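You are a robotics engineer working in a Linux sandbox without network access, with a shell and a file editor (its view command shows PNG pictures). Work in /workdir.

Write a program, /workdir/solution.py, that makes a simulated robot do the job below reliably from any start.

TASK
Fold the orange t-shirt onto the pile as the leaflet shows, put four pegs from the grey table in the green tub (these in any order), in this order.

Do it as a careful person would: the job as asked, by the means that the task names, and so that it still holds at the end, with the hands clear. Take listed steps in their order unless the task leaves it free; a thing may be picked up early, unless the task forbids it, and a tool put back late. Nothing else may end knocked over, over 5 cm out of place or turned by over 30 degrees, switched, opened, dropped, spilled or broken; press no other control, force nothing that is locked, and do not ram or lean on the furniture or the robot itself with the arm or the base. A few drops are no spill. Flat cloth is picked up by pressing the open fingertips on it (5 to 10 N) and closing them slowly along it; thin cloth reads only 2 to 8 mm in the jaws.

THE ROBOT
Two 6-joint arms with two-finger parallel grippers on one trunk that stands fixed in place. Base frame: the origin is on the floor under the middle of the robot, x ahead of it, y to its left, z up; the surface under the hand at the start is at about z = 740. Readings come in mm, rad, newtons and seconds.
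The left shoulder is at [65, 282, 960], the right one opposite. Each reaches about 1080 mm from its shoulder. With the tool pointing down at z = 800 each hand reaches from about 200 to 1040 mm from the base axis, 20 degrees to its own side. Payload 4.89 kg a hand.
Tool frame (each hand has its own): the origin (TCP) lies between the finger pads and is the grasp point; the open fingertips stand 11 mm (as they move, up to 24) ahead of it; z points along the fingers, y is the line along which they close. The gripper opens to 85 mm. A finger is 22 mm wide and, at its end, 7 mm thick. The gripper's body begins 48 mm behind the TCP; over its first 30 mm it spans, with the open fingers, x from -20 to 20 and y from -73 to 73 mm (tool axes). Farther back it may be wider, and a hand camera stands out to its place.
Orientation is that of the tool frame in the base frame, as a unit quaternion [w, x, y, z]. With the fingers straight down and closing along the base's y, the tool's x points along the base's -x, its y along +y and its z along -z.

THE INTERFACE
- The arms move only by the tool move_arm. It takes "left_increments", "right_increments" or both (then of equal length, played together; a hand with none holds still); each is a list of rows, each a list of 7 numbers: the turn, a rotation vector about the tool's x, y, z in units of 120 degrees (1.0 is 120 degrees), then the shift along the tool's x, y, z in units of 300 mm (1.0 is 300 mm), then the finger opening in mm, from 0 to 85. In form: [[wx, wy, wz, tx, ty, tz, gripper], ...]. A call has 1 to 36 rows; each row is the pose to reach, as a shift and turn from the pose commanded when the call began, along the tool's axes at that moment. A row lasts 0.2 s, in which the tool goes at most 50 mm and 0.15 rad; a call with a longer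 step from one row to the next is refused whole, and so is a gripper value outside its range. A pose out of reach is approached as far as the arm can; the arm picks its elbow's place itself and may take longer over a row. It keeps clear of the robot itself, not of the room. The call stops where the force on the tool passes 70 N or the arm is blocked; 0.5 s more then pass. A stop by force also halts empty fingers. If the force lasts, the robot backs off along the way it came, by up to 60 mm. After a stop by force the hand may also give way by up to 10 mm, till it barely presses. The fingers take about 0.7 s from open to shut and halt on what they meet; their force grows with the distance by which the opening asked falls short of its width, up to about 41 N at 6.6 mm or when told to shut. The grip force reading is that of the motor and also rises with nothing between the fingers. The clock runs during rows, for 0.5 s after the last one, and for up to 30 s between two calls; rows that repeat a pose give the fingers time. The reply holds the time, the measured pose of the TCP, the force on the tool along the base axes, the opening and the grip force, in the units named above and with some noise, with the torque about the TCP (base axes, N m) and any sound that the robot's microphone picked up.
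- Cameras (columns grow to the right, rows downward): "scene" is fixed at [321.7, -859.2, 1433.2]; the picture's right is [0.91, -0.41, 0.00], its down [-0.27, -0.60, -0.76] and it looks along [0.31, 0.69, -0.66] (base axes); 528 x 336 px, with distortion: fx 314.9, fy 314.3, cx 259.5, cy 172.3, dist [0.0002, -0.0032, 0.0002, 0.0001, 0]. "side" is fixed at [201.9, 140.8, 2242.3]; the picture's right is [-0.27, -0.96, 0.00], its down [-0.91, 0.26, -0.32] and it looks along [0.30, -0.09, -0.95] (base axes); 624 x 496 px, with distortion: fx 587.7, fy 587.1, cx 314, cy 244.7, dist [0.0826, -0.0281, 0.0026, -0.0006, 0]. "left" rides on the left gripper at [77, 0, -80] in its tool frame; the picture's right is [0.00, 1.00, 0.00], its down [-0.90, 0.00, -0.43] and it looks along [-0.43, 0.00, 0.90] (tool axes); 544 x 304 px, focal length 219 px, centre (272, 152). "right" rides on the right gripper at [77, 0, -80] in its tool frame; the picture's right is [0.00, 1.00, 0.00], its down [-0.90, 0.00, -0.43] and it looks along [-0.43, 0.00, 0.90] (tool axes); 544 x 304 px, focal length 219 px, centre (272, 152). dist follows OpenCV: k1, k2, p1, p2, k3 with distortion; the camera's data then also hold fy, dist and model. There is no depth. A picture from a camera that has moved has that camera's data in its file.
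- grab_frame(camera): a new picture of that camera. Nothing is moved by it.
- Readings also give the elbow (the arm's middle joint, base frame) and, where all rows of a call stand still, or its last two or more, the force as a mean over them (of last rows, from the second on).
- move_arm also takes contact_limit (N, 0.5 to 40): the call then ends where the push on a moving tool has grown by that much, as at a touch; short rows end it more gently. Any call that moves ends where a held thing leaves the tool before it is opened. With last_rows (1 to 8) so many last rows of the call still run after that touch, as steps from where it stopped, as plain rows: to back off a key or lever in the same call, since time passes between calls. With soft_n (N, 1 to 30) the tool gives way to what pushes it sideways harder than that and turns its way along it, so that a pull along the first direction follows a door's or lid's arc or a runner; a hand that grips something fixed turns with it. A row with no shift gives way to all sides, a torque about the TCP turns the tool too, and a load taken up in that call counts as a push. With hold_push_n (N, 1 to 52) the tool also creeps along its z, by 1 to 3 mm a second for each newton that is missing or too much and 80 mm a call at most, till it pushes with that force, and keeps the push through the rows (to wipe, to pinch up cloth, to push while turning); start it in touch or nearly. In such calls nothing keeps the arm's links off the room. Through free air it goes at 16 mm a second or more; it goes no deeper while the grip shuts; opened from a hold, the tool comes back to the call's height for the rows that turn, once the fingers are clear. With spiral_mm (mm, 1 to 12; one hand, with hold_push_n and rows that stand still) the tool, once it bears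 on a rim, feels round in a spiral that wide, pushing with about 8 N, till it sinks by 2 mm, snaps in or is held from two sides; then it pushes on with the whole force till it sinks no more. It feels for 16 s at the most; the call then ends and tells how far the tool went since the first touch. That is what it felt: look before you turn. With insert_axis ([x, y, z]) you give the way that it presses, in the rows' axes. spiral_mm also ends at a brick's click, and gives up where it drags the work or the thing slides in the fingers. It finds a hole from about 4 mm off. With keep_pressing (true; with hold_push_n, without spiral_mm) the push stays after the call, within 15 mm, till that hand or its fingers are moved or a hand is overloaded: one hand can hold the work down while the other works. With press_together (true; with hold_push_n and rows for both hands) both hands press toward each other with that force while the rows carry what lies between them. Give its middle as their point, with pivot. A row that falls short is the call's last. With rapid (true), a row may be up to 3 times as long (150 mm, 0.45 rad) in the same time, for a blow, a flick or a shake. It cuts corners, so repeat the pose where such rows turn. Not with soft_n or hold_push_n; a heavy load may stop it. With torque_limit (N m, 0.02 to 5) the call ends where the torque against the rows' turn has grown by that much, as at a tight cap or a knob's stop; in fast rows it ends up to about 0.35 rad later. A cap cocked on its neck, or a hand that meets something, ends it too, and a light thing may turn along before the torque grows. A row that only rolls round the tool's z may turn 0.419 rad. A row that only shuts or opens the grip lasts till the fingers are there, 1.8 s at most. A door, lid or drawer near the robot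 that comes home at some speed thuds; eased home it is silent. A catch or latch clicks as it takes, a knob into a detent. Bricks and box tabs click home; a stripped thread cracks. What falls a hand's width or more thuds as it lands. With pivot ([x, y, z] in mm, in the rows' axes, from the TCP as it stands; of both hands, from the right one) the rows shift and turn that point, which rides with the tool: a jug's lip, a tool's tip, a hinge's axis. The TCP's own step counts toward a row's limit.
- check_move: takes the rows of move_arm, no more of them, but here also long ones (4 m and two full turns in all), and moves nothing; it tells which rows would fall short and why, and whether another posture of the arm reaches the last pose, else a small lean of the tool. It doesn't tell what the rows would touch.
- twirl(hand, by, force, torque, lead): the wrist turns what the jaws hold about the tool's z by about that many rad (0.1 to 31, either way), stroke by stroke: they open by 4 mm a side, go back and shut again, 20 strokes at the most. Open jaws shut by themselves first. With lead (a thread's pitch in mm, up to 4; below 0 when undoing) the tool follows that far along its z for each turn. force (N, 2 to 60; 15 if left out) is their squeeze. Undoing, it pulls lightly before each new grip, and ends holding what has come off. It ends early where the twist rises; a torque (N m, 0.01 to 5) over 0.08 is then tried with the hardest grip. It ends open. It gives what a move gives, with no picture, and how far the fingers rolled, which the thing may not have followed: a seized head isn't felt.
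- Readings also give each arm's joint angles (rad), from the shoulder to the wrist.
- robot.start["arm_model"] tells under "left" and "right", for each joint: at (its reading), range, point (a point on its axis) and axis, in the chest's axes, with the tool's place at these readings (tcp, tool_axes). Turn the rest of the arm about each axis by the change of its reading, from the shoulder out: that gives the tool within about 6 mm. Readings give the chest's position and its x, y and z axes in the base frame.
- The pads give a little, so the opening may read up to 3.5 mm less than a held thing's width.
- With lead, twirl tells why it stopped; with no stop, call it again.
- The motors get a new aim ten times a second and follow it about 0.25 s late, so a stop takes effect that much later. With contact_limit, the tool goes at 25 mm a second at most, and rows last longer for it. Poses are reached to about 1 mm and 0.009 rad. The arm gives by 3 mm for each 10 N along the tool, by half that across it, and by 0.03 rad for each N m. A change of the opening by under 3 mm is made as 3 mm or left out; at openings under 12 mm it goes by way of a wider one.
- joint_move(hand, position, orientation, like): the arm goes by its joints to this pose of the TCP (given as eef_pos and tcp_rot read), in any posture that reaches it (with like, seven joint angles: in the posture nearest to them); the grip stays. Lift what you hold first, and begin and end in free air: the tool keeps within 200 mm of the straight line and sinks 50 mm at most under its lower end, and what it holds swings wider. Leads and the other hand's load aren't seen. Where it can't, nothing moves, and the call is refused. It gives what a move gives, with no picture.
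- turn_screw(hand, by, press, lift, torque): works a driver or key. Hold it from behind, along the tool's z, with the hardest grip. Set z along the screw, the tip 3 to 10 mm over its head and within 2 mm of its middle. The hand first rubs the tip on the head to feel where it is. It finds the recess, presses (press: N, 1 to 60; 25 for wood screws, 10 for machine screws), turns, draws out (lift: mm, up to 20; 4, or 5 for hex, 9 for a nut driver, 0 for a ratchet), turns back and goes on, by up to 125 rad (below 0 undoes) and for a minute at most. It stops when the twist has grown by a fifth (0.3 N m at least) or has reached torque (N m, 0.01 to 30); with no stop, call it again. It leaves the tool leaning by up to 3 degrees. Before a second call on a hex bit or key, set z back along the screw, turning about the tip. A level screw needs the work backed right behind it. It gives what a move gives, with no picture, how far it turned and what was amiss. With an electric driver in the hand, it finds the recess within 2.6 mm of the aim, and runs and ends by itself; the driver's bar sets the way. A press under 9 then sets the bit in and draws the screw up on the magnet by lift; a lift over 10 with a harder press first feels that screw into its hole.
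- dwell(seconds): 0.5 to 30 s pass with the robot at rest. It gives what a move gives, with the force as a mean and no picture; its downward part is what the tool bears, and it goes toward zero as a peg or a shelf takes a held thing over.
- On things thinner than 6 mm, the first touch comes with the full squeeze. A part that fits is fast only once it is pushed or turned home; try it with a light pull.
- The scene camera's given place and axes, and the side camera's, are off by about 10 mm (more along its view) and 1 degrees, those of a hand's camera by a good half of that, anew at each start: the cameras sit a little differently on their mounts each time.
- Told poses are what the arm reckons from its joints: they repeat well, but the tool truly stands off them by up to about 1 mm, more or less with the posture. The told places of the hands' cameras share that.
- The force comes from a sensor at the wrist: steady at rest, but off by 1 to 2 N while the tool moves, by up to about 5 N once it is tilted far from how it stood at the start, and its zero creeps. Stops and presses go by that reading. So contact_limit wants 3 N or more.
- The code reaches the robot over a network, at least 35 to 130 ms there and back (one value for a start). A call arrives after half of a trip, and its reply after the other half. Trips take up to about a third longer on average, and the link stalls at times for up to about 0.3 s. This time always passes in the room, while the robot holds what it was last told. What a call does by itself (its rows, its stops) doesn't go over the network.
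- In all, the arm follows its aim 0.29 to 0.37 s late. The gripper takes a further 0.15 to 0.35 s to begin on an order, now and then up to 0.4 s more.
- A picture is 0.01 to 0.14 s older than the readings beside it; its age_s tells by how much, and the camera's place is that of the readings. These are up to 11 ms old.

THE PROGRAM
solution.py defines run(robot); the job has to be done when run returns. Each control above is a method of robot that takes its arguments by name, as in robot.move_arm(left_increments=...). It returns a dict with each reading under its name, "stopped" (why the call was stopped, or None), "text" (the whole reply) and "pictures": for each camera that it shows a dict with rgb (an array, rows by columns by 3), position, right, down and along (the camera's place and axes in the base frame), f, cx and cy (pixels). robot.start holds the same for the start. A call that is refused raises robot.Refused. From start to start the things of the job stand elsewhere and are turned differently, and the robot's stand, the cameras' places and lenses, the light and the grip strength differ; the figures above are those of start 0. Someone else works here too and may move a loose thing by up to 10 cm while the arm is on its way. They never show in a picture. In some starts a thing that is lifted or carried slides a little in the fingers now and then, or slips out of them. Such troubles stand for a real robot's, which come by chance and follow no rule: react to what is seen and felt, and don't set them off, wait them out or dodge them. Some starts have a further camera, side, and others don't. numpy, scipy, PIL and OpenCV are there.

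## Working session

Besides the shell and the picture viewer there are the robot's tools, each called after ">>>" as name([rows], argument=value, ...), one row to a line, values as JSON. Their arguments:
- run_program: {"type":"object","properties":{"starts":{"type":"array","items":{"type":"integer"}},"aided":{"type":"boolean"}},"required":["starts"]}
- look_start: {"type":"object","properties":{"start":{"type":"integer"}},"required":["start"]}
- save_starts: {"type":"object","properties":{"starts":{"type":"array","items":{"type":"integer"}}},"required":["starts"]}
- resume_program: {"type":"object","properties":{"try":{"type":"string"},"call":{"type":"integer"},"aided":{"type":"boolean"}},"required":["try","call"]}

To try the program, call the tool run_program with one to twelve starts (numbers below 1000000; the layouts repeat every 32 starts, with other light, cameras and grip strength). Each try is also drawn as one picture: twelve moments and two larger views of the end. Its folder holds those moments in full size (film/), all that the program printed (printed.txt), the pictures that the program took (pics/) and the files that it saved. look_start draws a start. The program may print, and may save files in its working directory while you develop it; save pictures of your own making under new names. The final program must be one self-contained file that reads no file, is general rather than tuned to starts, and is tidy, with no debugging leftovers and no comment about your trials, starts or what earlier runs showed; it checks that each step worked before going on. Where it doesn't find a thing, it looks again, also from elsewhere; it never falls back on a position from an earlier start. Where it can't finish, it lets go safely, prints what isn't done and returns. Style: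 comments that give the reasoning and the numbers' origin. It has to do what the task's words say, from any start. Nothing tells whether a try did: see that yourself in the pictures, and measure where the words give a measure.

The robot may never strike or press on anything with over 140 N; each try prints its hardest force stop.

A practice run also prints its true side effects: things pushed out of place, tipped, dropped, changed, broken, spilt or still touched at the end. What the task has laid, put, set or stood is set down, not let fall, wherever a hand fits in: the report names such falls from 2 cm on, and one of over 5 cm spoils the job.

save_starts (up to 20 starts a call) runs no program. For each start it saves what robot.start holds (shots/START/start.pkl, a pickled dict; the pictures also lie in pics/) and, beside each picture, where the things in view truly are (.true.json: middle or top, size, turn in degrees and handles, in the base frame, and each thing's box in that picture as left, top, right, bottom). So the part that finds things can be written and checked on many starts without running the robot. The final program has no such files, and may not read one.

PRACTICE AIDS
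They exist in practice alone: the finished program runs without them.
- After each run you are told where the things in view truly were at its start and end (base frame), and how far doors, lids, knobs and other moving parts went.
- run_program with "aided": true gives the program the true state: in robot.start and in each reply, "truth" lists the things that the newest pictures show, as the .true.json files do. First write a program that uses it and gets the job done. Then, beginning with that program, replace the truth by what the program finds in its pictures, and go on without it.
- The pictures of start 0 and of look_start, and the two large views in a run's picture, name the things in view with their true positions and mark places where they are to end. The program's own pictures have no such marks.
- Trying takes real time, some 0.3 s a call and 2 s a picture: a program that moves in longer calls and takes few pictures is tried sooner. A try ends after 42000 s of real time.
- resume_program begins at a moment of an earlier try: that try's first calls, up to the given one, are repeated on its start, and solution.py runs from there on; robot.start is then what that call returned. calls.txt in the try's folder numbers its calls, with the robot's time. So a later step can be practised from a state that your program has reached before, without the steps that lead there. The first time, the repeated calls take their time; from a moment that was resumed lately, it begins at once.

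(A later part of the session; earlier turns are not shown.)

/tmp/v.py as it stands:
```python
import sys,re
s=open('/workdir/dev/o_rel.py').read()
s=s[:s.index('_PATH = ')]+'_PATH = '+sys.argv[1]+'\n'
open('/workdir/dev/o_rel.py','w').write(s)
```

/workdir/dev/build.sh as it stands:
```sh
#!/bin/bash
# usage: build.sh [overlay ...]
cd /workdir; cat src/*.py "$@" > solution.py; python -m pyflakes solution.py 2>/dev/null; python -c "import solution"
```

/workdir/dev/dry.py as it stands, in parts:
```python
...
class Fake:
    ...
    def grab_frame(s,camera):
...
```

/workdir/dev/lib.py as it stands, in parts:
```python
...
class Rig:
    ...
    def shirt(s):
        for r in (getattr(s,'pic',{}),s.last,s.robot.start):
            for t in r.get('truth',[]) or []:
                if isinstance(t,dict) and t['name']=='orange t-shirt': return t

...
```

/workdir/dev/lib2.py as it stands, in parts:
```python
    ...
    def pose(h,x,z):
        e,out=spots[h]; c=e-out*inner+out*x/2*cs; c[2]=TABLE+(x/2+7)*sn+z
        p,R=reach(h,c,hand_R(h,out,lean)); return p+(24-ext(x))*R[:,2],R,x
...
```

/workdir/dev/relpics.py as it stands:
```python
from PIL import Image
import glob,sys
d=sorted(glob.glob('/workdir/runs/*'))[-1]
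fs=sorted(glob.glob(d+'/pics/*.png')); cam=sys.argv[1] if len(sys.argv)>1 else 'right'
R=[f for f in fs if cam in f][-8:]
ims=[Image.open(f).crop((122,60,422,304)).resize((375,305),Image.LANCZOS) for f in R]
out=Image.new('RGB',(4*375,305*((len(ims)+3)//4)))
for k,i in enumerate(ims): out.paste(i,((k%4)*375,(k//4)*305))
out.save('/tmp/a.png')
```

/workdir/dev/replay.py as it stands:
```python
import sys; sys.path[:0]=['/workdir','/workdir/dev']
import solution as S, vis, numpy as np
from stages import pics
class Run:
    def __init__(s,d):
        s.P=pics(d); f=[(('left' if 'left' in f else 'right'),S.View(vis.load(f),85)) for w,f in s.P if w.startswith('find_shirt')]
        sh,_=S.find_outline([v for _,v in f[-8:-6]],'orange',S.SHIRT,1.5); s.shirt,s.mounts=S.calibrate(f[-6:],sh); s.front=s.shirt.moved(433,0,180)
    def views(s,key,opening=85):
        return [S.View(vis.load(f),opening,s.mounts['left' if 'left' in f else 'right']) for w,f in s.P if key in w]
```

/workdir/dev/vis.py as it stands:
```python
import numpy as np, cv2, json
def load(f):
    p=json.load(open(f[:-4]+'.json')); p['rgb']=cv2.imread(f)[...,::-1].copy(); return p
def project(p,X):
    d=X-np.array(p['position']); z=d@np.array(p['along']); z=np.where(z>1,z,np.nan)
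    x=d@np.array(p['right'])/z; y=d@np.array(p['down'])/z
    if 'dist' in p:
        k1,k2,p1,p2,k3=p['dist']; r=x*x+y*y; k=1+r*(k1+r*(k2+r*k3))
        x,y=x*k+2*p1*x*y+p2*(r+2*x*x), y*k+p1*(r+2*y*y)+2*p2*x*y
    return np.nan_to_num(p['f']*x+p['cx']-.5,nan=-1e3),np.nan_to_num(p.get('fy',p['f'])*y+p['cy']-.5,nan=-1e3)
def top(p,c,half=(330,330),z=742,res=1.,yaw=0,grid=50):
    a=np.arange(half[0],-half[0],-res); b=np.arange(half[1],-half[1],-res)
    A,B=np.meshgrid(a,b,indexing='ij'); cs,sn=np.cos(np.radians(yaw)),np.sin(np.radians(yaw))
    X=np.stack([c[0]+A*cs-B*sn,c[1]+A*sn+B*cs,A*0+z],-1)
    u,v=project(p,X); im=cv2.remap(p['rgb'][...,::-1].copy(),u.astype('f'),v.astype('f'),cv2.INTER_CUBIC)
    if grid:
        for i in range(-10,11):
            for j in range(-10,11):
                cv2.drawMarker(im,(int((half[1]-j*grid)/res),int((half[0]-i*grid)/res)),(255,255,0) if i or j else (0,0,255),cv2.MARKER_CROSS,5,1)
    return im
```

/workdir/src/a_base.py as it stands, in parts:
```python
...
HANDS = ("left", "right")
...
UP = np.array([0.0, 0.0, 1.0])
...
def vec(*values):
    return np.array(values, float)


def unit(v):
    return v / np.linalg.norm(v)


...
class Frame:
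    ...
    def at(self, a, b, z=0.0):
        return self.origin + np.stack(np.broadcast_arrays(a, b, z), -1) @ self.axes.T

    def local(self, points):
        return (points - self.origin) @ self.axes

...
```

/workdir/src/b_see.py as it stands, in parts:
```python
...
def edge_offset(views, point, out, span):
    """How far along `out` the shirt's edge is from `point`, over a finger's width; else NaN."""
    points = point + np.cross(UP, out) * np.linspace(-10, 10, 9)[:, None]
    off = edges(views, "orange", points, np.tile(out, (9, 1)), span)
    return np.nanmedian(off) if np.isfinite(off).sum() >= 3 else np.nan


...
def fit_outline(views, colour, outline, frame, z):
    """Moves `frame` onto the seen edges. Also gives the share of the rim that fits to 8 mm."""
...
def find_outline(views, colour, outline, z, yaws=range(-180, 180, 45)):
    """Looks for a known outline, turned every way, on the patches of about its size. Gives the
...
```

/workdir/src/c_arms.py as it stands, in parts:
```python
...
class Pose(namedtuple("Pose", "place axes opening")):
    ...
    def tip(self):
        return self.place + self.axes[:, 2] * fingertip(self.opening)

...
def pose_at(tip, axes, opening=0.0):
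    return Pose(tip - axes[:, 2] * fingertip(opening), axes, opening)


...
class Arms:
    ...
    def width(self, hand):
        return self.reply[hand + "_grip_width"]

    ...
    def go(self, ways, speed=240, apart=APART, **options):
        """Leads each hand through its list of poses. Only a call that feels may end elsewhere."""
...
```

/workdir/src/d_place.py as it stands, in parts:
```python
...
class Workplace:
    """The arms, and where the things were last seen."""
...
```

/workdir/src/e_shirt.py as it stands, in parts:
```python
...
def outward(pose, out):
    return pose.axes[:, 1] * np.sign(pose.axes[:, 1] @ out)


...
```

>>> resume_program(try="021_start14", call=82, aided=true)

```text
start 14: the program ran to its end; ended at 144 s after 23 calls; force stops 0; side effects: line tee is still touched; picture: runs/023_start14/film.png
truly, at the start (base frame, mm): orange t-shirt middle [650.0, 3.0, 742.0], its own corners (two of the hem, then the upper outer ends) [[403.0, 144.0, 742.0], [437.0, -187.0, 742.0], [790.0, -237.0, 743.0], [738.0, 265.0, 743.0]], the middle of its top edge [852.0, 23.0, 742.0], 100% lying open; peg middle [1020.0, 319.0, 748.0], turned -19.0 degrees; green tub top [683.0, 396.0, 743.0], turned -5.0 degrees; peg middle [905.0, -353.0, 748.0], turned 58.0 degrees; peg middle [803.0, -400.0, 748.0], turned 90.0 degrees; peg middle [453.0, 452.0, 748.0], turned 162.0 degrees; green tub middle [683.0, 396.0, 767.0], turned -5.0 degrees; folded t-shirt middle [519.0, -429.0, 771.0], turned -79.0 degrees; folded t-shirt middle [521.0, -431.0, 750.0], turned -81.0 degrees
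truly, at the end (base frame, mm): orange t-shirt middle [507.0, -431.0, 792.0], its own corners (two of the hem, then the upper outer ends) [[574.0, -351.0, 783.0], [604.0, -484.0, 786.0], [539.0, -381.0, 793.0], [565.0, -466.0, 794.0]], the middle of its top edge [629.0, -405.0, 783.0], 31% lying open; peg middle [1020.0, 319.0, 748.0], turned -19.0 degrees; green tub top [683.0, 396.0, 743.0], turned -5.0 degrees; peg middle [905.0, -353.0, 748.0], turned 58.0 degrees; peg middle [803.0, -400.0, 748.0], turned 90.0 degrees; peg middle [453.0, 452.0, 748.0], turned 162.0 degrees; folded t-shirt middle [519.0, -428.0, 771.0], turned -78.0 degrees; folded t-shirt middle [521.0, -431.0, 750.0], turned -81.0 degrees
start {'l': ([-97, 69, 53], 8.0, [2.6, -0.6, 3.2]), 'r': ([-94, -72, 54], 7.7, [2.5, 0.9, 4.8])} ([[101, -99], [101, 100], [-105, 92], [-98, -93]], 813.0)
left [[-0.21  0.98 -0.01]
 [ 0.98  0.21 -0.03]
 [-0.02 -0.02 -1.  ]] 1.5580277445066852
right [[ 0.2  -0.98  0.02]
 [-0.98 -0.2   0.01]
 [-0.01 -0.02 -1.  ]] 1.2809034039013176
step0 {'l': ([-97, 69, 53], 8.0, [2.6, 0.4, 3.0]), 'r': ([-109, -72, 53], 29.4, [0.8, 1.4, 0.6])} ([[100, -100], [101, 100], [-104, 92], [-110, -89]], 812.0)
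step1 {'l': ([-97, 69, 53], 8.0, [2.6, -0.2, 3.2]), 'r': ([-97, -72, 63], 29.4, [0.0, 0.8, 0.0])} ([[101, -99], [101, 101], [-104, 92], [-107, -88]], 813.0)
step2 {'l': ([-97, 69, 53], 8.0, [2.5, -0.1, 3.2]), 'r': ([-97, -72, 88], 29.4, [-0.1, 0.2, -0.4])} ([[101, -99], [100, 101], [-104, 92], [-107, -88]], 814.0)
step3 {'l': ([-97, 69, 53], 8.0, [2.3, -0.6, 3.2]), 'r': ([-109, -72, 88], 85.1, [-0.1, 0.8, 1.3])} ([[101, -99], [100, 101], [-104, 92], [-107, -88]], 814.0)
step4 {'l': ([-97, 69, 53], 8.0, [2.2, 0.3, 3.3]), 'r': ([-109, -72, 103], 85.1, [0.3, 0.6, -0.7])} ([[101, -98], [100, 101], [-104, 92], [-107, -88]], 814.0)
step5 {'l': ([-97, 69, 53], 8.0, [2.0, -0.2, 3.4]), 'r': ([-94, -72, 104], 0.0, [0.3, 0.4, -0.5])} ([[101, -98], [100, 101], [-105, 92], [-107, -88]], 814.0)
step6 {'l': ([-97, 69, 53], 8.0, [1.7, 0.0, 3.3]), 'r': ([-109, -72, 103], 85.1, [0.7, 0.6, 0.7])} ([[101, -98], [100, 102], [-105, 92], [-107, -88]], 814.0)
```

```bash
cd /workdir; python dev/relpics.py; python /tmp/v.py '[(R, [(0,0,0,3),(-1,0,1,9),(-2,0,2,18),(-4,0,3,30)]), (R, [(-4,0,10,30),(-4,0,20,30),(-4,0,35,30)]), (R, [(-8,0,35,30)]), (R, [(-12,0,35,30)]), (R, [(-16,0,35,30)]), (R, [(-16,0,45,30)])]'; dev/build.sh dev/o_rel.py
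```

```text
(no output)
```

View /tmp/a.png

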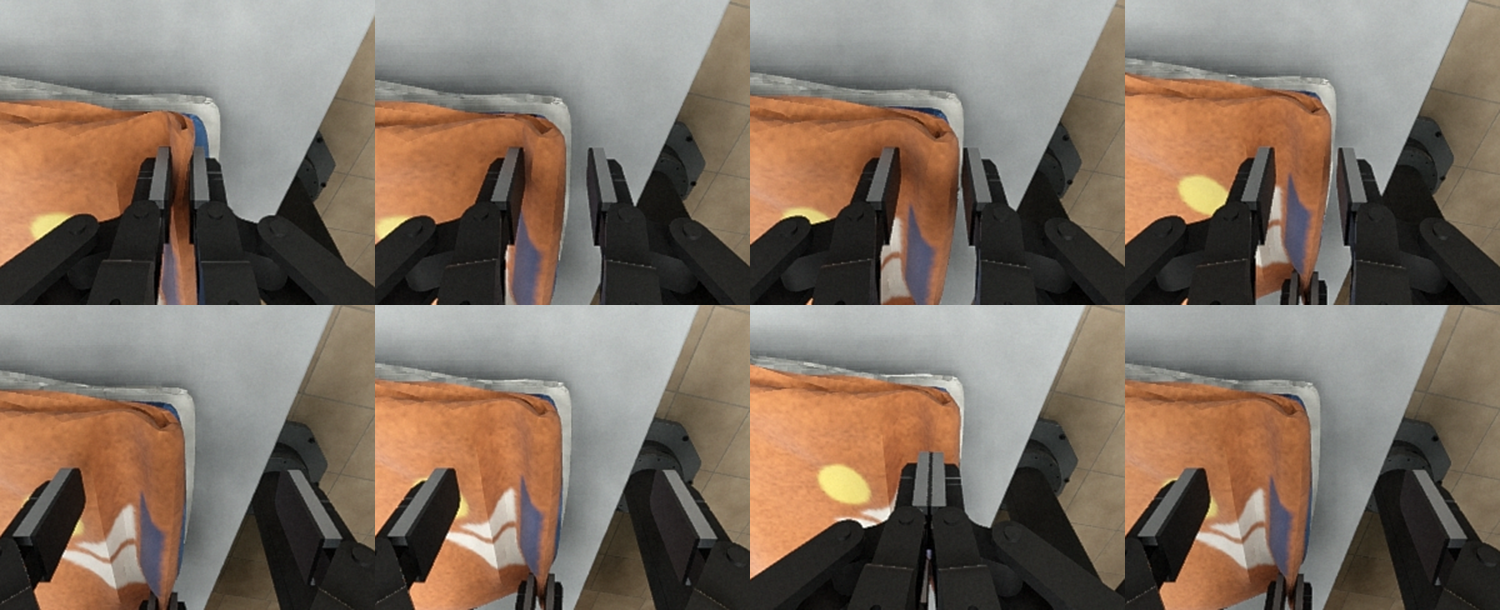

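>>> resume_program(try="021_start14", call=82, aided=true)

```text
start 14: the program ran to its end; ended at 141 s after 20 calls; force stops 0; side effects: line tee is still touched; picture: runs/024_start14/film.png
truly, at the start (base frame, mm): orange t-shirt middle [650.0, 3.0, 742.0], its own corners (two of the hem, then the upper outer ends) [[403.0, 144.0, 742.0], [437.0, -187.0, 742.0], [790.0, -237.0, 743.0], [738.0, 265.0, 743.0]], the middle of its top edge [852.0, 23.0, 742.0], 100% lying open; peg middle [1020.0, 319.0, 748.0], turned -19.0 degrees; green tub top [683.0, 396.0, 743.0], turned -5.0 degrees; peg middle [905.0, -353.0, 748.0], turned 58.0 degrees; peg middle [803.0, -400.0, 748.0], turned 90.0 degrees; peg middle [453.0, 452.0, 748.0], turned 162.0 degrees; green tub middle [683.0, 396.0, 767.0], turned -5.0 degrees; folded t-shirt middle [519.0, -429.0, 771.0], turned -79.0 degrees; folded t-shirt middle [521.0, -431.0, 750.0], turned -81.0 degrees
truly, at the end (base frame, mm): orange t-shirt middle [507.0, -431.0, 793.0], its own corners (two of the hem, then the upper outer ends) [[574.0, -351.0, 783.0], [604.0, -484.0, 786.0], [540.0, -381.0, 793.0], [566.0, -466.0, 794.0]], the middle of its top edge [629.0, -405.0, 783.0], 30% lying open; peg middle [1020.0, 319.0, 748.0], turned -19.0 degrees; green tub top [683.0, 396.0, 743.0], turned -5.0 degrees; peg middle [905.0, -353.0, 748.0], turned 58.0 degrees; peg middle [803.0, -400.0, 748.0], turned 90.0 degrees; peg middle [453.0, 452.0, 748.0], turned 162.0 degrees; folded t-shirt middle [519.0, -428.0, 771.0], turned -78.0 degrees; folded t-shirt middle [521.0, -431.0, 750.0], turned -81.0 degrees
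start {'l': ([-97, 69, 53], 8.0, [2.6, -0.6, 3.2]), 'r': ([-94, -72, 54], 7.7, [2.5, 0.9, 4.8])} ([[101, -99], [101, 100], [-105, 92], [-98, -93]], 813.0)
left [[-0.21  0.98 -0.01]
 [ 0.98  0.21 -0.03]
 [-0.02 -0.02 -1.  ]] 1.5580277445066852
right [[ 0.2  -0.98  0.02]
 [-0.98 -0.2   0.01]
 [-0.01 -0.02 -1.  ]] 1.2809034039013176
step0 {'l': ([-97, 69, 53], 8.0, [2.6, 0.4, 3.0]), 'r': ([-105, -72, 56], 30.4, [0.7, 1.5, 0.3])} ([[101, -99], [101, 100], [-104, 92], [-108, -88]], 812.0)
step1 {'l': ([-97, 69, 53], 8.0, [2.3, -0.3, 3.3]), 'r': ([-105, -72, 88], 30.4, [-0.3, 0.7, -0.1])} ([[101, -99], [101, 101], [-105, 92], [-107, -88]], 828.0)
step2 {'l': ([-97, 69, 53], 8.0, [2.1, 0.0, 3.3]), 'r': ([-101, -72, 88], 30.4, [-0.2, 0.7, 0.0])} ([[101, -99], [100, 101], [-104, 92], [-104, -88]], 828.0)
step3 {'l': ([-97, 69, 53], 8.0, [2.1, -0.3, 3.0]), 'r': ([-97, -72, 88], 30.4, [0.0, 0.8, -0.1])} ([[101, -99], [100, 101], [-104, 92], [-102, -89]], 828.0)
step4 {'l': ([-97, 69, 53], 8.0, [2.0, -0.2, 3.5]), 'r': ([-93, -72, 88], 30.4, [0.2, 0.7, 0.2])} ([[101, -98], [100, 101], [-104, 92], [-100, -89]], 828.0)
step5 {'l': ([-97, 69, 53], 8.0, [2.0, -0.2, 3.3]), 'r': ([-93, -72, 98], 30.4, [0.3, 1.0, -0.2])} ([[101, -98], [100, 101], [-104, 92], [-95, -91]], 838.0)
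```

```bash
cd /workdir; cat > dev/o_rel2.py <<'E'


def _shape(work, tag):
    r = work.robot.grab_frame(camera="right"); arms = work.arms
    T = [t for t in r.get("truth", []) if "orange" in t["name"]]
    f = {h: np.round(arms.reply[h + "_contact_force"], 1).tolist() for h in HANDS}
    print(tag, {h[0]: (arms.pose[h].tip.round().tolist(), arms.width(h), f[h]) for h in HANDS}, T and (T[0]["corners"], T[0]["top_z"]))
    work.robot.grab_frame(camera="left")

def run(robot):
    work = Workplace(robot); arms = work.arms
    for h in HANDS: arms.pose[h] = arms.pose[h]._replace(opening=0.)
    _shape(work, "start")
    home = dict(arms.pose)
    for k, (hands, path) in enumerate(_PATH):
        ways = {}
        for h in hands:
            p = home[h]; y = outward(p, vec(1, 0, 0)); y = unit(y * (1, 1, 0))
            ways[h] = [pose_at(p.tip + y * (min(o, 30) / 2 + run) + UP * z, p.axes, o) for run, z, o in path]
        try: arms.go(ways, apart=None)
        except Trouble as t: print(t)
        _shape(work, f"step{k}")
R = ["right"]; L = ["left"]
_PATH = [(HANDS, [(0, 6, 0)]), (R, [(0,6,3),(0,6,9),(0,6,18),(0,6,30)]), (R, [(0,18,30),(0,45,30)]), (L, [(0,6,3),(0,6,9),(0,6,18),(0,6,30)]), (L, [(0,18,30),(0,60,30)])]
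E
dev/build.sh dev/o_rel2.py
```

```text
(no output)
```

>>> resume_program(try="021_start14", call=80, aided=true)

```text
start 14: the program ran to its end; ended at 133 s after 17 calls; force stops 0; side effects: none; picture: runs/025_start14/film.png
truly, at the start (base frame, mm): orange t-shirt middle [650.0, 3.0, 742.0], its own corners (two of the hem, then the upper outer ends) [[403.0, 144.0, 742.0], [437.0, -187.0, 742.0], [790.0, -237.0, 743.0], [738.0, 265.0, 743.0]], the middle of its top edge [852.0, 23.0, 742.0], 100% lying open; peg middle [1020.0, 319.0, 748.0], turned -19.0 degrees; green tub top [683.0, 396.0, 743.0], turned -5.0 degrees; peg middle [905.0, -353.0, 748.0], turned 58.0 degrees; peg middle [803.0, -400.0, 748.0], turned 90.0 degrees; peg middle [453.0, 452.0, 748.0], turned 162.0 degrees; green tub middle [683.0, 396.0, 767.0], turned -5.0 degrees; folded t-shirt middle [519.0, -429.0, 771.0], turned -79.0 degrees; folded t-shirt middle [521.0, -431.0, 750.0], turned -81.0 degrees
truly, at the end (base frame, mm): orange t-shirt middle [530.0, -10.0, 750.0], its own corners (two of the hem, then the upper outer ends) [[437.0, 27.0, 751.0], [444.0, -52.0, 753.0], [491.0, 31.0, 749.0], [500.0, -65.0, 746.0]], the middle of its top edge [408.0, -14.0, 742.0], 29% lying open; peg middle [1020.0, 319.0, 748.0], turned -19.0 degrees; green tub top [683.0, 396.0, 743.0], turned -5.0 degrees; peg middle [905.0, -353.0, 748.0], turned 58.0 degrees; peg middle [803.0, -400.0, 748.0], turned 90.0 degrees; peg middle [453.0, 452.0, 748.0], turned 162.0 degrees; green tub middle [683.0, 396.0, 767.0], turned -5.0 degrees; leaflet middle [995.0, -56.0, 873.0], turned -84.0 degrees; folded t-shirt middle [519.0, -429.0, 771.0], turned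 -79.0 degrees; folded t-shirt middle [521.0, -431.0, 750.0], turned -81.0 degrees
start {'l': ([607.0, 61.0, 746.0], 9.0, [2.4, -0.8, 6.4]), 'r': ([608.0, -79.0, 748.0], 7.7, [2.6, 0.8, 7.7])} ([[614.0, -104.0, 747.0], [609.0, 87.0, 750.0], [415.0, 77.0, 746.0], [425.0, -112.0, 749.0]], 773.0)
step0 {'l': ([607.0, 61.0, 752.0], 8.0, [1.2, -0.7, 1.0]), 'r': ([608.0, -79.0, 754.0], 7.0, [0.4, 1.8, 2.6])} ([[611.0, -104.0, 749.0], [607.0, 88.0, 753.0], [414.0, 77.0, 746.0], [425.0, -112.0, 749.0]], 773.0)
step1 {'l': ([607.0, 61.0, 752.0], 8.0, [0.6, -0.4, 0.8]), 'r': ([622.0, -79.0, 754.0], 29.4, [0.0, 0.4, 0.1])} ([[633.0, -98.0, 748.0], [607.0, 88.0, 753.0], [413.0, 76.0, 746.0], [424.0, -112.0, 749.0]], 773.0)
step2 {'l': ([607.0, 61.0, 752.0], 8.0, [0.9, -0.1, 1.1]), 'r': ([622.0, -79.0, 793.0], 29.4, [0.5, 0.7, 0.0])} ([[633.0, -97.0, 749.0], [607.0, 88.0, 753.0], [413.0, 76.0, 746.0], [424.0, -112.0, 749.0]], 773.0)
step3 {'l': ([622.0, 61.0, 752.0], 29.4, [0.1, -0.2, 0.1]), 'r': ([622.0, -79.0, 793.0], 29.4, [0.7, 0.6, -0.1])} ([[633.0, -98.0, 748.0], [624.0, 88.0, 747.0], [413.0, 76.0, 747.0], [424.0, -112.0, 749.0]], 772.0)
step4 {'l': ([622.0, 61.0, 806.0], 29.4, [0.1, -0.3, -0.6]), 'r': ([622.0, -79.0, 793.0], 29.4, [0.7, 1.0, 0.2])} ([[633.0, -98.0, 748.0], [624.0, 88.0, 748.0], [413.0, 76.0, 746.0], [424.0, -112.0, 749.0]], 772.0)
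```

```bash
cd /workdir; ls runs | tail -6; grep -h "lay_on_pile l" runs/021_*/log.txt runs/016_*/log.txt | grep -v " 280\]" | cut -c1-170
```

```text
021_start7
021_start9
022_start14
023_start14
024_start14
025_start14
132.8 3797s attempt.lay_on_pile l tip[ 437 -291   54] err[-0.   0.1 -0.2] w7.6 f[2 0 4] r tip[ 447 -430   54] err[0.8 0.  0.4] w6.8 f[1 0 2]  
134.3 3913s attempt.lay_on_pile l tip[ 412 -381   54] err[-1.4 -0.  -1.4] w8.0 f[ 3 -1  3] r tip[ 442 -518   54] err[-0.9 -0.2 -0.8] w7.7 f[2 1 5]  
135.8 3913s attempt.lay_on_pile l tip[ 454 -350   54] err[-0.   0.1 -0.2] w7.8 f[3 0 4] r tip[ 465 -490   54] err[ 1.  -0.4  0.8] w7.8 f[3 1 6]  
136.0 3832s attempt.lay_on_pile l tip[ 470 -288   54] err[ 0.  -0.2 -1.4] w6.3 f[3 0 6] r tip[ 483 -427   54] err[ 0.4 -1.  -1.5] w7.3 f[4 0 8]  
140.2 4031s attempt.lay_on_pile l tip[ 428 -237   54] err[ 0.2 -0.1 -1.7] w7.6 f[2 0 4] r tip[ 458 -374   54] err[ 1.1 -0.2  0.8] w7.6 f[2 0 3]  
134.2 3916s attempt.lay_on_pile l tip[ 428 -388   55] err[-2.1  0.7 -0.1] w7.3 f[2 0 3] r tip[ 468 -522   54] err[ 1.2  0.3 -0.2] w7.3 f[3 2 4]  
136.7 3903s attempt.lay_on_pile l tip[ 377 -318   54] err[-0.5  0.3 -0.3] w7.6 f[3 0 5] r tip[ 402 -456   54] err[-0.2 -0.1  0.4] w6.7 f[1 1 2]  
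131.6 3846s attempt.lay_on_pile l tip[ 412 -306   54] err[-0.9  0.1 -1.8] w6.5 f[ 2 -1  5] r tip[ 443 -443   54] err[-1.1 -0.6 -0.7] w6.5 f[3 2 4]  
136.1 4043s attempt.lay_on_pile l tip[ 487 -341   54] err[ 0.1 -0.7 -0.9] w8.1 f[3 0 4] r tip[ 484 -481   54] err[ 1.1 -1.5 -1.4] w7.0 f[4 0 6]  
136.2 3860s attempt.lay_on_pile l tip[ 500 -421   56] err[-1.4  0.5 -0.8] w6.5 f[3 0 4] r tip[ 561 -548   54] err[ 0.1  0.1 -1. ] w6.5 f[2 1 4]  
132.8 3744s attempt.lay_on_pile l tip[ 483 -358   54] err[-1.1  0.7 -0.4] w7.3 f[ 4 -1  7] r tip[ 507 -496   54] err[ 1.1 -1.5 -1.2] w7.7 f[3 0 6]  
144.4 3978s attempt.lay_on_pile l tip[ 497 -278   54] err[-0.7 -0.5 -0.1] w7.2 f[4 0 6] r tip[ 502 -418   54] err[-0.2  0.2 -1.1] w7.2 f[2 0 2]  
128.7 2047s attempt.lay_on_pile l tip[ 337 -491   54] err[4.7 5.5 0.6] w7.7 f[4 0 7] r tip[ 356 -630   54] err[0.8 0.1 0.1] w7.7 f[2 1 4]  
137.6 2166s attempt.lay_on_pile l tip[ 468 -292   54] err[-2.   0.3 -0.3] w8.1 f[3 0 6] r tip[ 475 -431   54] err[-1.6  0.1  0.6] w7.6 f[1 0 2]  
136.9 2143s attempt.lay_on_pile l tip[ 470 -280   54] err[ 0.8 -0.4 -0.6] w7.6 f[3 0 6] r tip[ 472 -420   54] err[-0.7 -0.3 -0.6] w7.6 f[3 1 5]  
136.6 2152s attempt.lay_on_pile l tip[ 583 -364   54] err[-1.7  3.1 -1.3] w7.9 f[5 0 8] r tip[ 617 -500   54] err[ 1.3  0.2 -0.5] w7.2 f[2 1 4]  
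134.4 2046s attempt.lay_on_pile l tip[ 350 -379   54] err[-0.1 -0.2 -0.5] w7.6 f[ 4 -2  8] r tip[ 330 -518   54] err[ 1.  -0.9 -1.3] w8.0 f[2 0 4]  
138.1 2205s attempt.lay_on_pile l tip[ 560 -251   54] err[-1.3 -0.1 -0.9] w7.6 f[ 4 -1  5] r tip[ 568 -391   54] err[-0.5 -0.1  0.3] w6.8 f[2 0 3]  
136.8 2129s attempt.lay_on_pile l tip[ 574 -170   54] err[-0.5  0.4 -0.2] w8.1 f[4 0 6] r tip[ 556 -309   54] err[-0.7  0.4  0.3] w7.5 f[2 0 2]  
152.1 2142s attempt.lay_on_pile l tip[ 514 -353   54] err[-1.7 -0.8 -0.1] w7.7 f[ 2 -1  5] r tip[ 478 -488   54] err[ 0.4 -1.2  0.2] w7.0 f[3 1 5]  
151.4 2171s attempt.lay_on_pile l tip[ 536 -307   54] err[-0.9 -0.6 -1. ] w6.7 f[ 4 -2  6] r tip[ 479 -435   54] err[ 0.4 -1.4 -1.4] w6.7 f[2 0 4]  
139.9 2164s attempt.lay_on_pile l tip[ 552 -383   54] err[-1.4  3.  -0.1] w6.7 f[ 3 -1  7] r tip[ 562 -523   54] err[ 0.5 -0.7 -0.6] w7.9 f[2 1 3]  
131.8 2111s attempt.lay_on_pile l tip[ 328 -411   54] err[ 0.9  1.2 -1.2] w6.7 f[4 0 8] r tip[ 350 -549   54] err[-1.   0.2  0.3] w8.0 f[3 0 3]  
```

```bash
cd /workdir; cat dev/finals.py; dev/build.sh dev/o_log.py; python dev/finals.py /tmp/a.png 021 3 5 7 9 13 17 19 20 22 25 27
```

```text
import sys; sys.path[:0]=['/workdir','/workdir/dev']
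from stages import *
import re,ast
out,run=sys.argv[1:3]; ims=[]
for s in sys.argv[3:]:
    d=f'runs/{run}_start{s}'; P=pics(d); L=open(d+'/log.txt').read().split('\n')
    T=[ast.literal_eval(l[6:]) for l in L if l.startswith('TRUTH')]; l=[l for l in L if l.startswith('PILE')]
    if not l: continue
    n=list(map(float,re.findall(r'-?[\d.]+',l[-1]))); c,yaw=n[:2],n[3]
    f=[f for w,f in P if 'misfit' in w and 'oblique' not in w][-1]; im=top(load(f),c,(150,135),798,1.,yaw,grid=0); cv2.rectangle(im,(135-94,150-114),(135+94,150+114),(255,0,0),1)
    o=[f for w,f in P if 'oblique' in w]; ob=cv2.resize(cv2.imread(o[-1])[20:200,120:424],(270,160)) if o else np.zeros((160,270,3),'u1')
    t=[t for t in T if 'orange' in t['name']]; txt=s
    if t:
        t=t[-1]; R=np.array([[np.cos(np.radians(yaw)),-np.sin(np.radians(yaw))],[np.sin(np.radians(yaw)),np.cos(np.radians(yaw))]])
        print(s,'top',t['top_z'],'corners',((np.array(t['corners'])[:,:2]-c)@R).round().astype(int).tolist(),'hem',[((np.array(p[:2])-c)@R).round().astype(int).tolist()+[int(p[2])] for p in t['own_corners'][:2]],'misfit',n[4:]); txt+=f" top {t['top_z']:.0f}"
    cv2.putText(im,txt,(3,14),0,.5,(0,0,0),1); ims.append(np.vstack([im,ob]))
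k=min(len(ims),6 if len(ims)>8 else 4 if len(ims)>6 else 6)
while len(ims)%k: ims.append(ims[0]*0)
cv2.imwrite(out,np.vstack([np.hstack(ims[i:i+k]) for i in range(0,len(ims),k)]))
3 top 812.0 corners [[100, -96], [99, 92], [-117, 90], [-116, -89]] hem [[54, 46, 789], [72, -64, 786]] misfit [9.0, 5.0, 7.0, 4.0]
5 top 810.0 corners [[101, -100], [101, 91], [-114, 89], [-113, -89]] hem [[72, 55, 786], [75, -76, 785]] misfit [4.0, 5.0, 12.0, 5.0]
7 top 822.0 corners [[92, -104], [98, 85], [-115, 87], [-117, -96]] hem [[59, 68, 783], [63, -92, 783]] misfit [9.0, -0.0, 5.0, 5.0]
9 top 812.0 corners [[97, -97], [100, 94], [-115, 90], [-116, -88]] hem [[69, 46, 787], [68, -76, 789]] misfit [6.0, 0.0, 12.0, 5.0]
13 top 815.0 corners [[103, -98], [104, 91], [-110, 90], [-117, -89]] hem [[73, 57, 785], [39, -82, 786]] misfit [7.0, 7.0, 15.0, 2.0]
17 top 811.0 corners [[110, -93], [104, 88], [-110, 88], [-104, -91]] hem [[78, 57, 787], [88, -71, 785]] misfit [-1.0, 8.0, 11.0, 5.0]
19 top 813.0 corners [[103, -106], [99, 81], [-111, 85], [-109, -92]] hem [[75, 71, 785], [78, -72, 785]] misfit [2.0, 10.0, 14.0, 11.0]
20 top 811.0 corners [[99, -97], [102, 91], [-112, 90], [-115, -92]] hem [[72, 64, 787], [73, -58, 792]] misfit [6.0, 5.0, 6.0, 10.0]
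22 top 811.0 corners [[107, -84], [101, 97], [-115, 91], [-110, -89]] hem [[70, 72, 785], [77, -57, 786]] misfit [6.0, 7.0, 3.0, 10.0]
25 top 811.0 corners [[97, -102], [105, 87], [-110, 92], [-113, -88]] hem [[75, 59, 786], [71, -75, 786]] misfit [5.0, 5.0, 14.0, 6.0]
27 top 812.0 corners [[96, -100], [103, 91], [-109, 96], [-118, -87]] hem [[75, 63, 786], [72, -80, 786]] misfit [9.0, 2.0, 16.0, 9.0]
```

View /tmp/a.png

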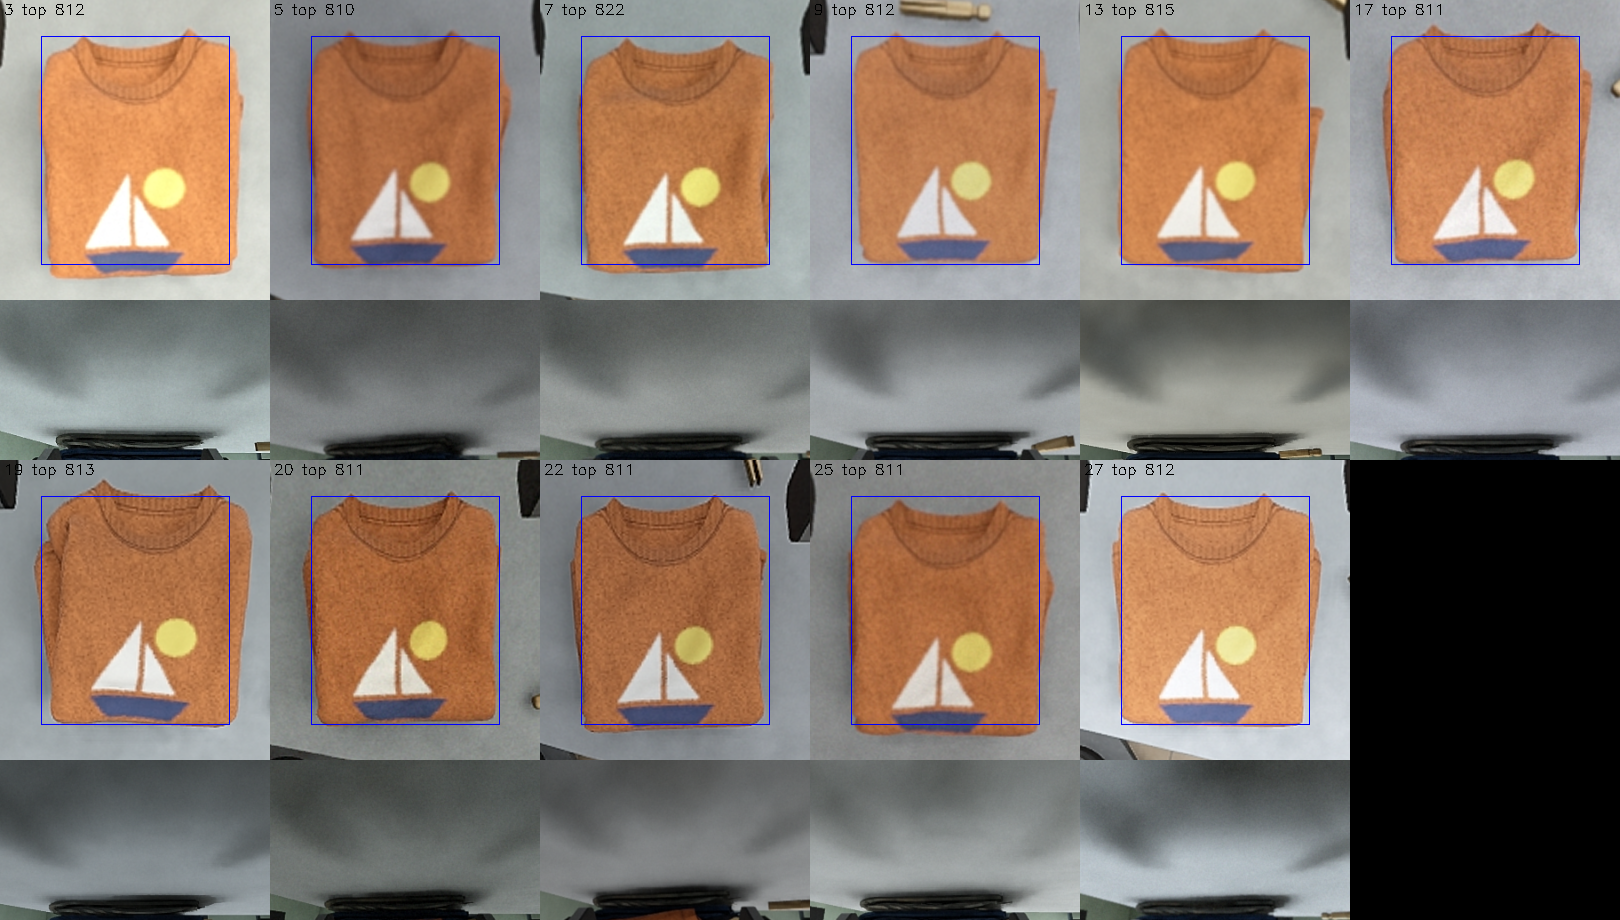

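```bash
cd /workdir; cat dev/shape.py; cat dev/stages.py
```

```text
import sys; sys.path[:0]=['/workdir','/workdir/dev']
from replay import *
I=lambda L:' '.join('--' if np.isnan(x) else str(int(round(x))) for x in L)
for s in sys.argv[2:]:
    w=Run(f'runs/{sys.argv[1]}_start{s}'); V=w.views('turn_face_down.see')[-2:] or w.views('fold_shirt.see')[:2]; front=w.front
    w.shirt,sh=S.find_outline(V,'orange',S.SHIRT,1.5,[front.yaw]); print(s,round(sh,2),S.missing_cloth(w,V),front.local(w.shirt.origin).round()[:2],round(w.shirt.yaw-front.yaw,1))
    A=w.views('see_shirt')
    for name,out,z in (('strip',S.STRIP,4),('packet',S.PACKET,10)):
        best=max(((S.fit_outline(A[i:i+2],'orange',out,w.shirt,z),A[i:i+2]) for i in range(0,len(A),2)),key=lambda x:x[0][1]); (fr,sh),V=best; L=out[:,0].max()
        if sh>.62: print('   ',name,round(sh,2),'|'.join(I([94.5+S.edge_offset(V,fr.at(a,d*94.5,z),d*fr.v,30) for a in np.linspace(30,L-22,6)]) for d in (1,-1)),'end',I([L+S.edge_offset(V,fr.at(L,b,z),fr.u,30) for b in (70,0,-70)]),'neck',I([S.edge_offset(V,fr.at(0,0,3),-fr.u,30)]))
import sys,glob; sys.path.insert(0,'dev')
from vis import *
# usage: stages.py out run res starts...   rows=starts, columns=views after each step
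def pics(d):
    L=[l.split() for l in open(d+'/log.txt') if l.startswith('   pic ')]
    F=[f for f in sorted(glob.glob(d+'/pics/*.png')) if '/000_' not in f and ('left' in f or 'right' in f)]
    return [(l[3] if len(l)>3 else '',f) for l,f in zip(L,F)]
def centre(p,z):
    im=top(p,(600,0),(600,900),z,5,grid=0).astype(int); m=((im[...,2]-im[...,1]>45)&(im[...,2]-im[...,0]>70)).astype('u1')
    n,lab,st,c=cv2.connectedComponentsWithStats(m)
    if n<2: return (600,0)
    k=1+st[1:,4].argmax(); x,y,w,h=st[k,:4]; return (1200-5*(y+h/2),900-5*(x+w/2))
if __name__=='__main__':
    out,run,res=sys.argv[1],sys.argv[2],float(sys.argv[3]); rows=[]
    for s in sys.argv[4:]:
        P=pics(f'runs/{run}_start{s}'); ims=[]; last=None
        for k,(w,f) in enumerate(P):
            if ('see_shirt' in w and 'left' in f) or 'misfit' in w:
                p=load(f); z=800 if 'misfit' in w else 744; small='hem' in w or 'misfit' in w
                im=top(p,centre(p,z),(270*(.6 if small else 1),(280 if 'turn' in w else 220)*(.6 if small else 1)),z,res*(.6 if small else 1),grid=0)
                im=im[:int(540/res)]; cv2.putText(im,s+' '+w[:9],(3,14),0,.45,(0,255,255),1); ims.append(im)
        if ims: rows.append(np.hstack([cv2.resize(i,(i.shape[1],int(540/res))) for i in ims]))
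    W=max(r.shape[1] for r in rows); cv2.imwrite(out,np.vstack([np.pad(r,((0,0),(0,W-r.shape[1]),(0,0))) for r in rows]))
```

```bash
cd /workdir; cat > dev/shape.py <<'E'
import sys; sys.path[:0]=['/workdir','/workdir/dev']
from replay import *
from vis import top, load
import cv2
I=lambda L:' '.join('--' if np.isnan(x) else '%3d'%int(round(x)) for x in L)
rows=[]
for s in sys.argv[2:]:
    d=f'runs/{sys.argv[1]}_start{s}'
    w=Run(d); A=w.views('see_shirt'); F=[f for x,f in w.P if 'see_shirt' in x]; front=w.front
    w.shirt,sh=S.find_outline(A[2:4],'orange',S.SHIRT,1.5,[front.yaw]); print(s,round(sh,2),front.local(w.shirt.origin).round()[:2],round(w.shirt.yaw-front.yaw,1))
    ims=[]
    for name,out,z,i in (('strip',S.STRIP,4,-4),('packet',S.PACKET,10,-2)):
        V=A[i:len(A)+i+2]; fr,sh=S.fit_outline(V,'orange',out,w.shirt,z); L=out[:,0].max()
        print('   ',name.ljust(6),round(sh,2),' | '.join(I([94.5+S.edge_offset(V,fr.at(a,d*94.5,z),d*fr.v,30) for a in np.linspace(30,L-15,7)]) for d in (1,-1)),'end',I([L+S.edge_offset(V,fr.at(L,b,z),fr.u,30) for b in (70,0,-70)]),'turn %.1f'%(fr.yaw-w.shirt.yaw), w.shirt.local(fr.origin)[:2].round())
        im=top(load(F[i]),fr.at(L/2,0)[:2],(L/2+35,125),740+z,1.5,fr.yaw,grid=0); ims.append(im)
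        for b in (-94.5,94.5): cv2.line(im,(int((125+b)/1.5),0),(int((125+b)/1.5),400),(255,0,0),1)
    im=np.vstack(ims); cv2.putText(im,s,(3,14),0,.5,(0,0,0),1); rows.append(im)
cv2.imwrite('/tmp/a.png',np.hstack(rows))
E
python dev/shape.py 021 3 5 7 9 13 17 19 20 22 25 27
```

```text
3 0.91 [-8. -2.] 0.1
    strip  0.77  93  94  90  93  90  93  95 |  92  94  94  94  90  83  73 end 421 -- 431 turn -1.1 [14.  6.]
    packet 0.78  91  96  95  96  94  95  96 |  94  95  95  97  96  95  94 end 225 -- 223 turn -1.1 [0. 8.]
5 0.99 [-7. -2.] 0.2
    strip  0.84  93  94  89  92  92  94  94 |  88  91  92  95  93  90  84 end 426 421 433 turn -1.3 [10.  6.]
    packet 0.87  92  95  95  95  94  94  95 |  91  95  95  93  93  95  95 end 220 -- 220 turn -4.0 [ 2. 11.]
7 0.88 [-9. 17.] -0.0
    strip  0.75  90  91  88  90  91  90  96 |  88  87  91  91  89  82  74 end 422 -- 428 turn -1.8 [13. 10.]
    packet 0.79  91  95  94  93  93  93  90 |  92  92  92  93  93  94  94 end 227 -- 223 turn -4.0 [ 5. 14.]
9 0.96 [-7. 43.] -0.4
    strip  0.82  91  93  91  92  92  91  92 |  89  92  92  94  90  86  89 end 424 -- 422 turn -0.8 [13.  3.]
    packet 0.82  91  96  97  96  95  95  95 |  92  96  96  94  94  96  96 end 222 -- 221 turn -0.6 [3. 4.]
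13 0.94 [-8. 27.] -0.3
    strip  0.86  92  92  90  93  91  90  95 |  86  90  91  94  94  92  89 end 421 419 433 turn -1.4 [12.  8.]
    packet 0.78  94  95  94  94  94  94  95 |  88  94  95  95  94  95  95 end 223 -- 224 turn -4.8 [ 8. 12.]
17 1.0 [-7. 22.] -0.1
    strip  0.79  92  91  89  91  90  90  92 |  77  83  86  89  90  88  83 end 430 426 431 turn -0.3 [8. 2.]
    packet 0.82  90  92  92  92  91  92  92 |  90  93  93  92  91  90  89 end 216 -- 218 turn -1.4 [0. 7.]
19 0.98 [-6.  6.] -0.3
    strip  0.7  93  85  86  89  92  96  98 |  86  91  94  96  96  93  87 end 420 418 427 turn -2.7 [16. 17.]
    packet 0.79  98  97  96  95  95  94  93 |  93  96  96  96  94  93  95 end 221 -- 218 turn -9.6 [14. 28.]
20 0.97 [-8. 46.] 0.1
    strip  0.77  89  90  90  94  92  91  91 |  92  94  93  91  87  84  79 end 428 -- 426 turn -2.5 [13. 10.]
    packet 0.78  90  97  99  98  96  95  95 |  94  94  94  97  96  96  96 end 224 -- 219 turn -3.4 [ 4. 14.]
22 0.98 [-7. -9.] -0.8
    strip  0.83  90  91  89  93  92  90  89 |  87  91  93  93  91  89  83 end 420 418 431 turn -2.5 [14.  8.]
    packet 0.79  89  95  96  97  96  95  94 |  94  93  96  95  95  97  96 end 223 -- 217 turn -4.0 [ 4. 11.]
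25 1.0 [-8.  2.] -0.5
    strip  0.75  92  92  90  93  93  94  92 |  87  92  92  94  89  83  74 end 424 421 430 turn -1.6 [12.  6.]
    packet 0.85  90  94  96  95  94  95  95 |  92  92  94  95  94  95  95 end 219 -- 219 turn -2.4 [ 8. 11.]
27 0.98 [-7.  5.] -0.0
    strip  0.88  91  90  89  93  92  92  92 |  88  92  92  94  92  86  92 end 425 -- 430 turn -1.0 [10.  4.]
    packet 0.84  95  97  96  94  94  94  95 |  95  97  96  95  94  94  95 end 219 -- 221 turn -4.4 [2. 9.]
```

View /tmp/a.png

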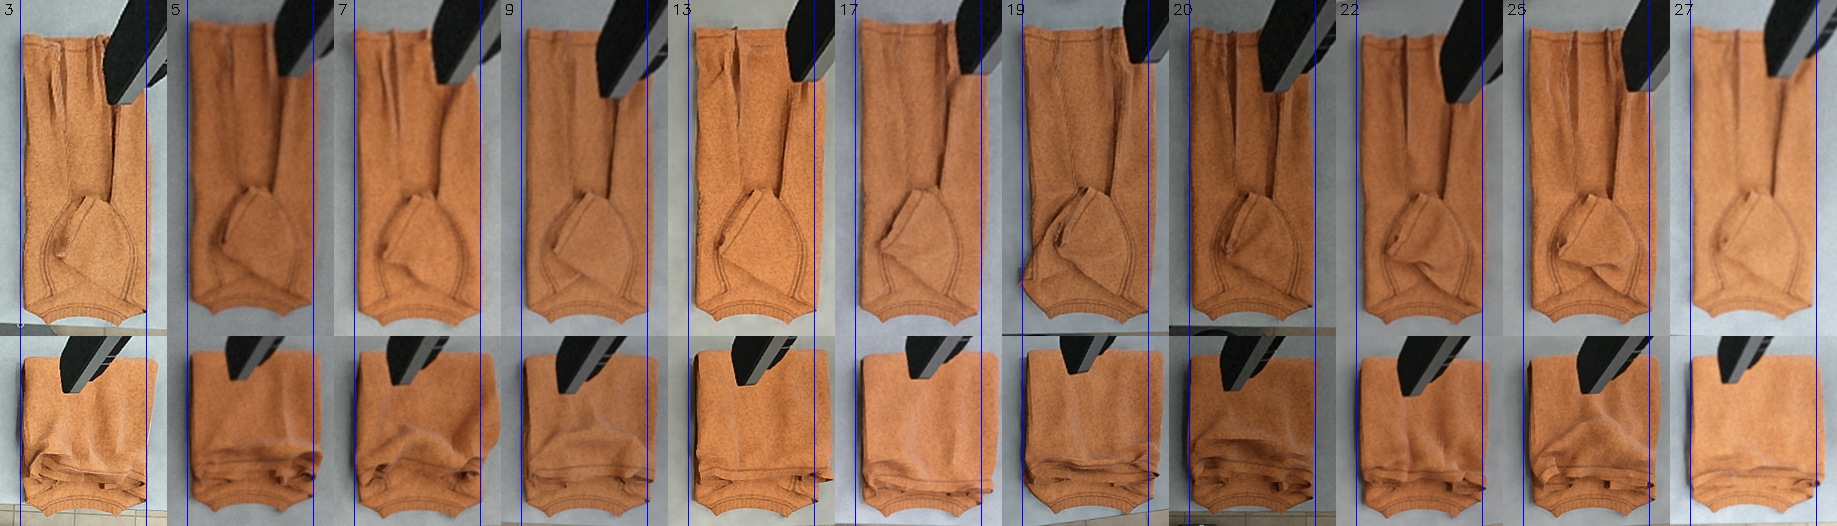

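```bash
cd /workdir; python /tmp/v.py '[(R, [(0,0,0,3),(0,0,0,9),(0,0,0,18),(0,0,0,30)]), (R, [(0,0,10,30),(0,0,20,30),(0,0,35,30)]), (R, [(0,0,35,0)]*6), (R, [(0,0,20,0),(0,0,2,0),(0,0,2,0)]), (R, [(-2,0,2,4),(-5,0,2,10),(-9,0,2,18),(-15,0,2,30),(-15,0,2,30),(-15,0,8,30),(-15,0,16,30),(-15,0,38,30)]), (R, [(0,0,38,0)]*6)]'; dev/build.sh dev/o_rel.py
```

```text
(no output)
```

>>> resume_program(try="021_start14", call=82, aided=true)

```text
start 14: the program ran to its end; ended at 147 s after 20 calls; force stops 0; side effects: line tee is still touched; picture: runs/026_start14/film.png
truly, at the start (base frame, mm): orange t-shirt middle [650.0, 3.0, 742.0], its own corners (two of the hem, then the upper outer ends) [[403.0, 144.0, 742.0], [437.0, -187.0, 742.0], [790.0, -237.0, 743.0], [738.0, 265.0, 743.0]], the middle of its top edge [852.0, 23.0, 742.0], 100% lying open; peg middle [1020.0, 319.0, 748.0], turned -19.0 degrees; green tub top [683.0, 396.0, 743.0], turned -5.0 degrees; peg middle [905.0, -353.0, 748.0], turned 58.0 degrees; peg middle [803.0, -400.0, 748.0], turned 90.0 degrees; peg middle [453.0, 452.0, 748.0], turned 162.0 degrees; green tub middle [683.0, 396.0, 767.0], turned -5.0 degrees; folded t-shirt middle [519.0, -429.0, 771.0], turned -79.0 degrees; folded t-shirt middle [521.0, -431.0, 750.0], turned -81.0 degrees
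truly, at the end (base frame, mm): orange t-shirt middle [506.0, -431.0, 792.0], its own corners (two of the hem, then the upper outer ends) [[574.0, -350.0, 783.0], [604.0, -484.0, 786.0], [539.0, -381.0, 793.0], [565.0, -466.0, 794.0]], the middle of its top edge [629.0, -404.0, 783.0], 31% lying open; peg middle [1020.0, 319.0, 748.0], turned -19.0 degrees; green tub top [683.0, 396.0, 743.0], turned -5.0 degrees; peg middle [905.0, -353.0, 748.0], turned 58.0 degrees; peg middle [803.0, -400.0, 748.0], turned 90.0 degrees; peg middle [453.0, 452.0, 748.0], turned 162.0 degrees; folded t-shirt middle [519.0, -428.0, 771.0], turned -78.0 degrees; folded t-shirt middle [521.0, -431.0, 750.0], turned -81.0 degrees
start {'l': ([-97, 69, 53], 8.0, [2.6, -0.6, 3.2]), 'r': ([-94, -72, 54], 7.7, [2.5, 0.9, 4.8])} ([[101, -99], [101, 100], [-105, 92], [-98, -93]], 813.0)
left [[-0.21  0.98 -0.01]
 [ 0.98  0.21 -0.03]
 [-0.02 -0.02 -1.  ]] 1.5580277445066852
right [[ 0.2  -0.98  0.02]
 [-0.98 -0.2   0.01]
 [-0.01 -0.02 -1.  ]] 1.2809034039013176
step0 {'l': ([-97, 69, 53], 8.0, [2.4, 0.2, 3.4]), 'r': ([-109, -72, 53], 29.4, [0.9, 1.6, 0.9])} ([[100, -100], [101, 100], [-104, 92], [-110, -89]], 812.0)
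step1 {'l': ([-97, 69, 53], 8.0, [2.3, -0.1, 3.1]), 'r': ([-109, -72, 88], 29.4, [0.0, 1.0, -0.1])} ([[101, -99], [101, 100], [-104, 92], [-108, -87]], 828.0)
step2 {'l': ([-97, 69, 53], 8.0, [1.8, 0.0, 3.5]), 'r': ([-94, -72, 89], 0.0, [-0.1, 0.7, 0.3])} ([[101, -98], [100, 101], [-104, 92], [-109, -87]], 820.0)
step3 {'l': ([-97, 69, 53], 8.0, [2.4, -0.1, 3.4]), 'r': ([-94, -72, 56], 0.0, [0.1, 0.7, 1.0])} ([[101, -98], [100, 101], [-105, 92], [-117, -87]], 812.0)
step4 {'l': ([-97, 69, 53], 8.0, [1.8, -0.5, 3.8]), 'r': ([-94, -72, 91], 30.4, [0.5, 0.7, 0.3])} ([[102, -97], [99, 102], [-105, 92], [-116, -88]], 812.0)
step5 {'l': ([-97, 69, 53], 8.0, [2.2, -0.5, 3.8]), 'r': ([-94, -72, 92], 0.0, [0.4, 0.4, 0.1])} ([[102, -97], [99, 102], [-105, 92], [-116, -88]], 812.0)
```

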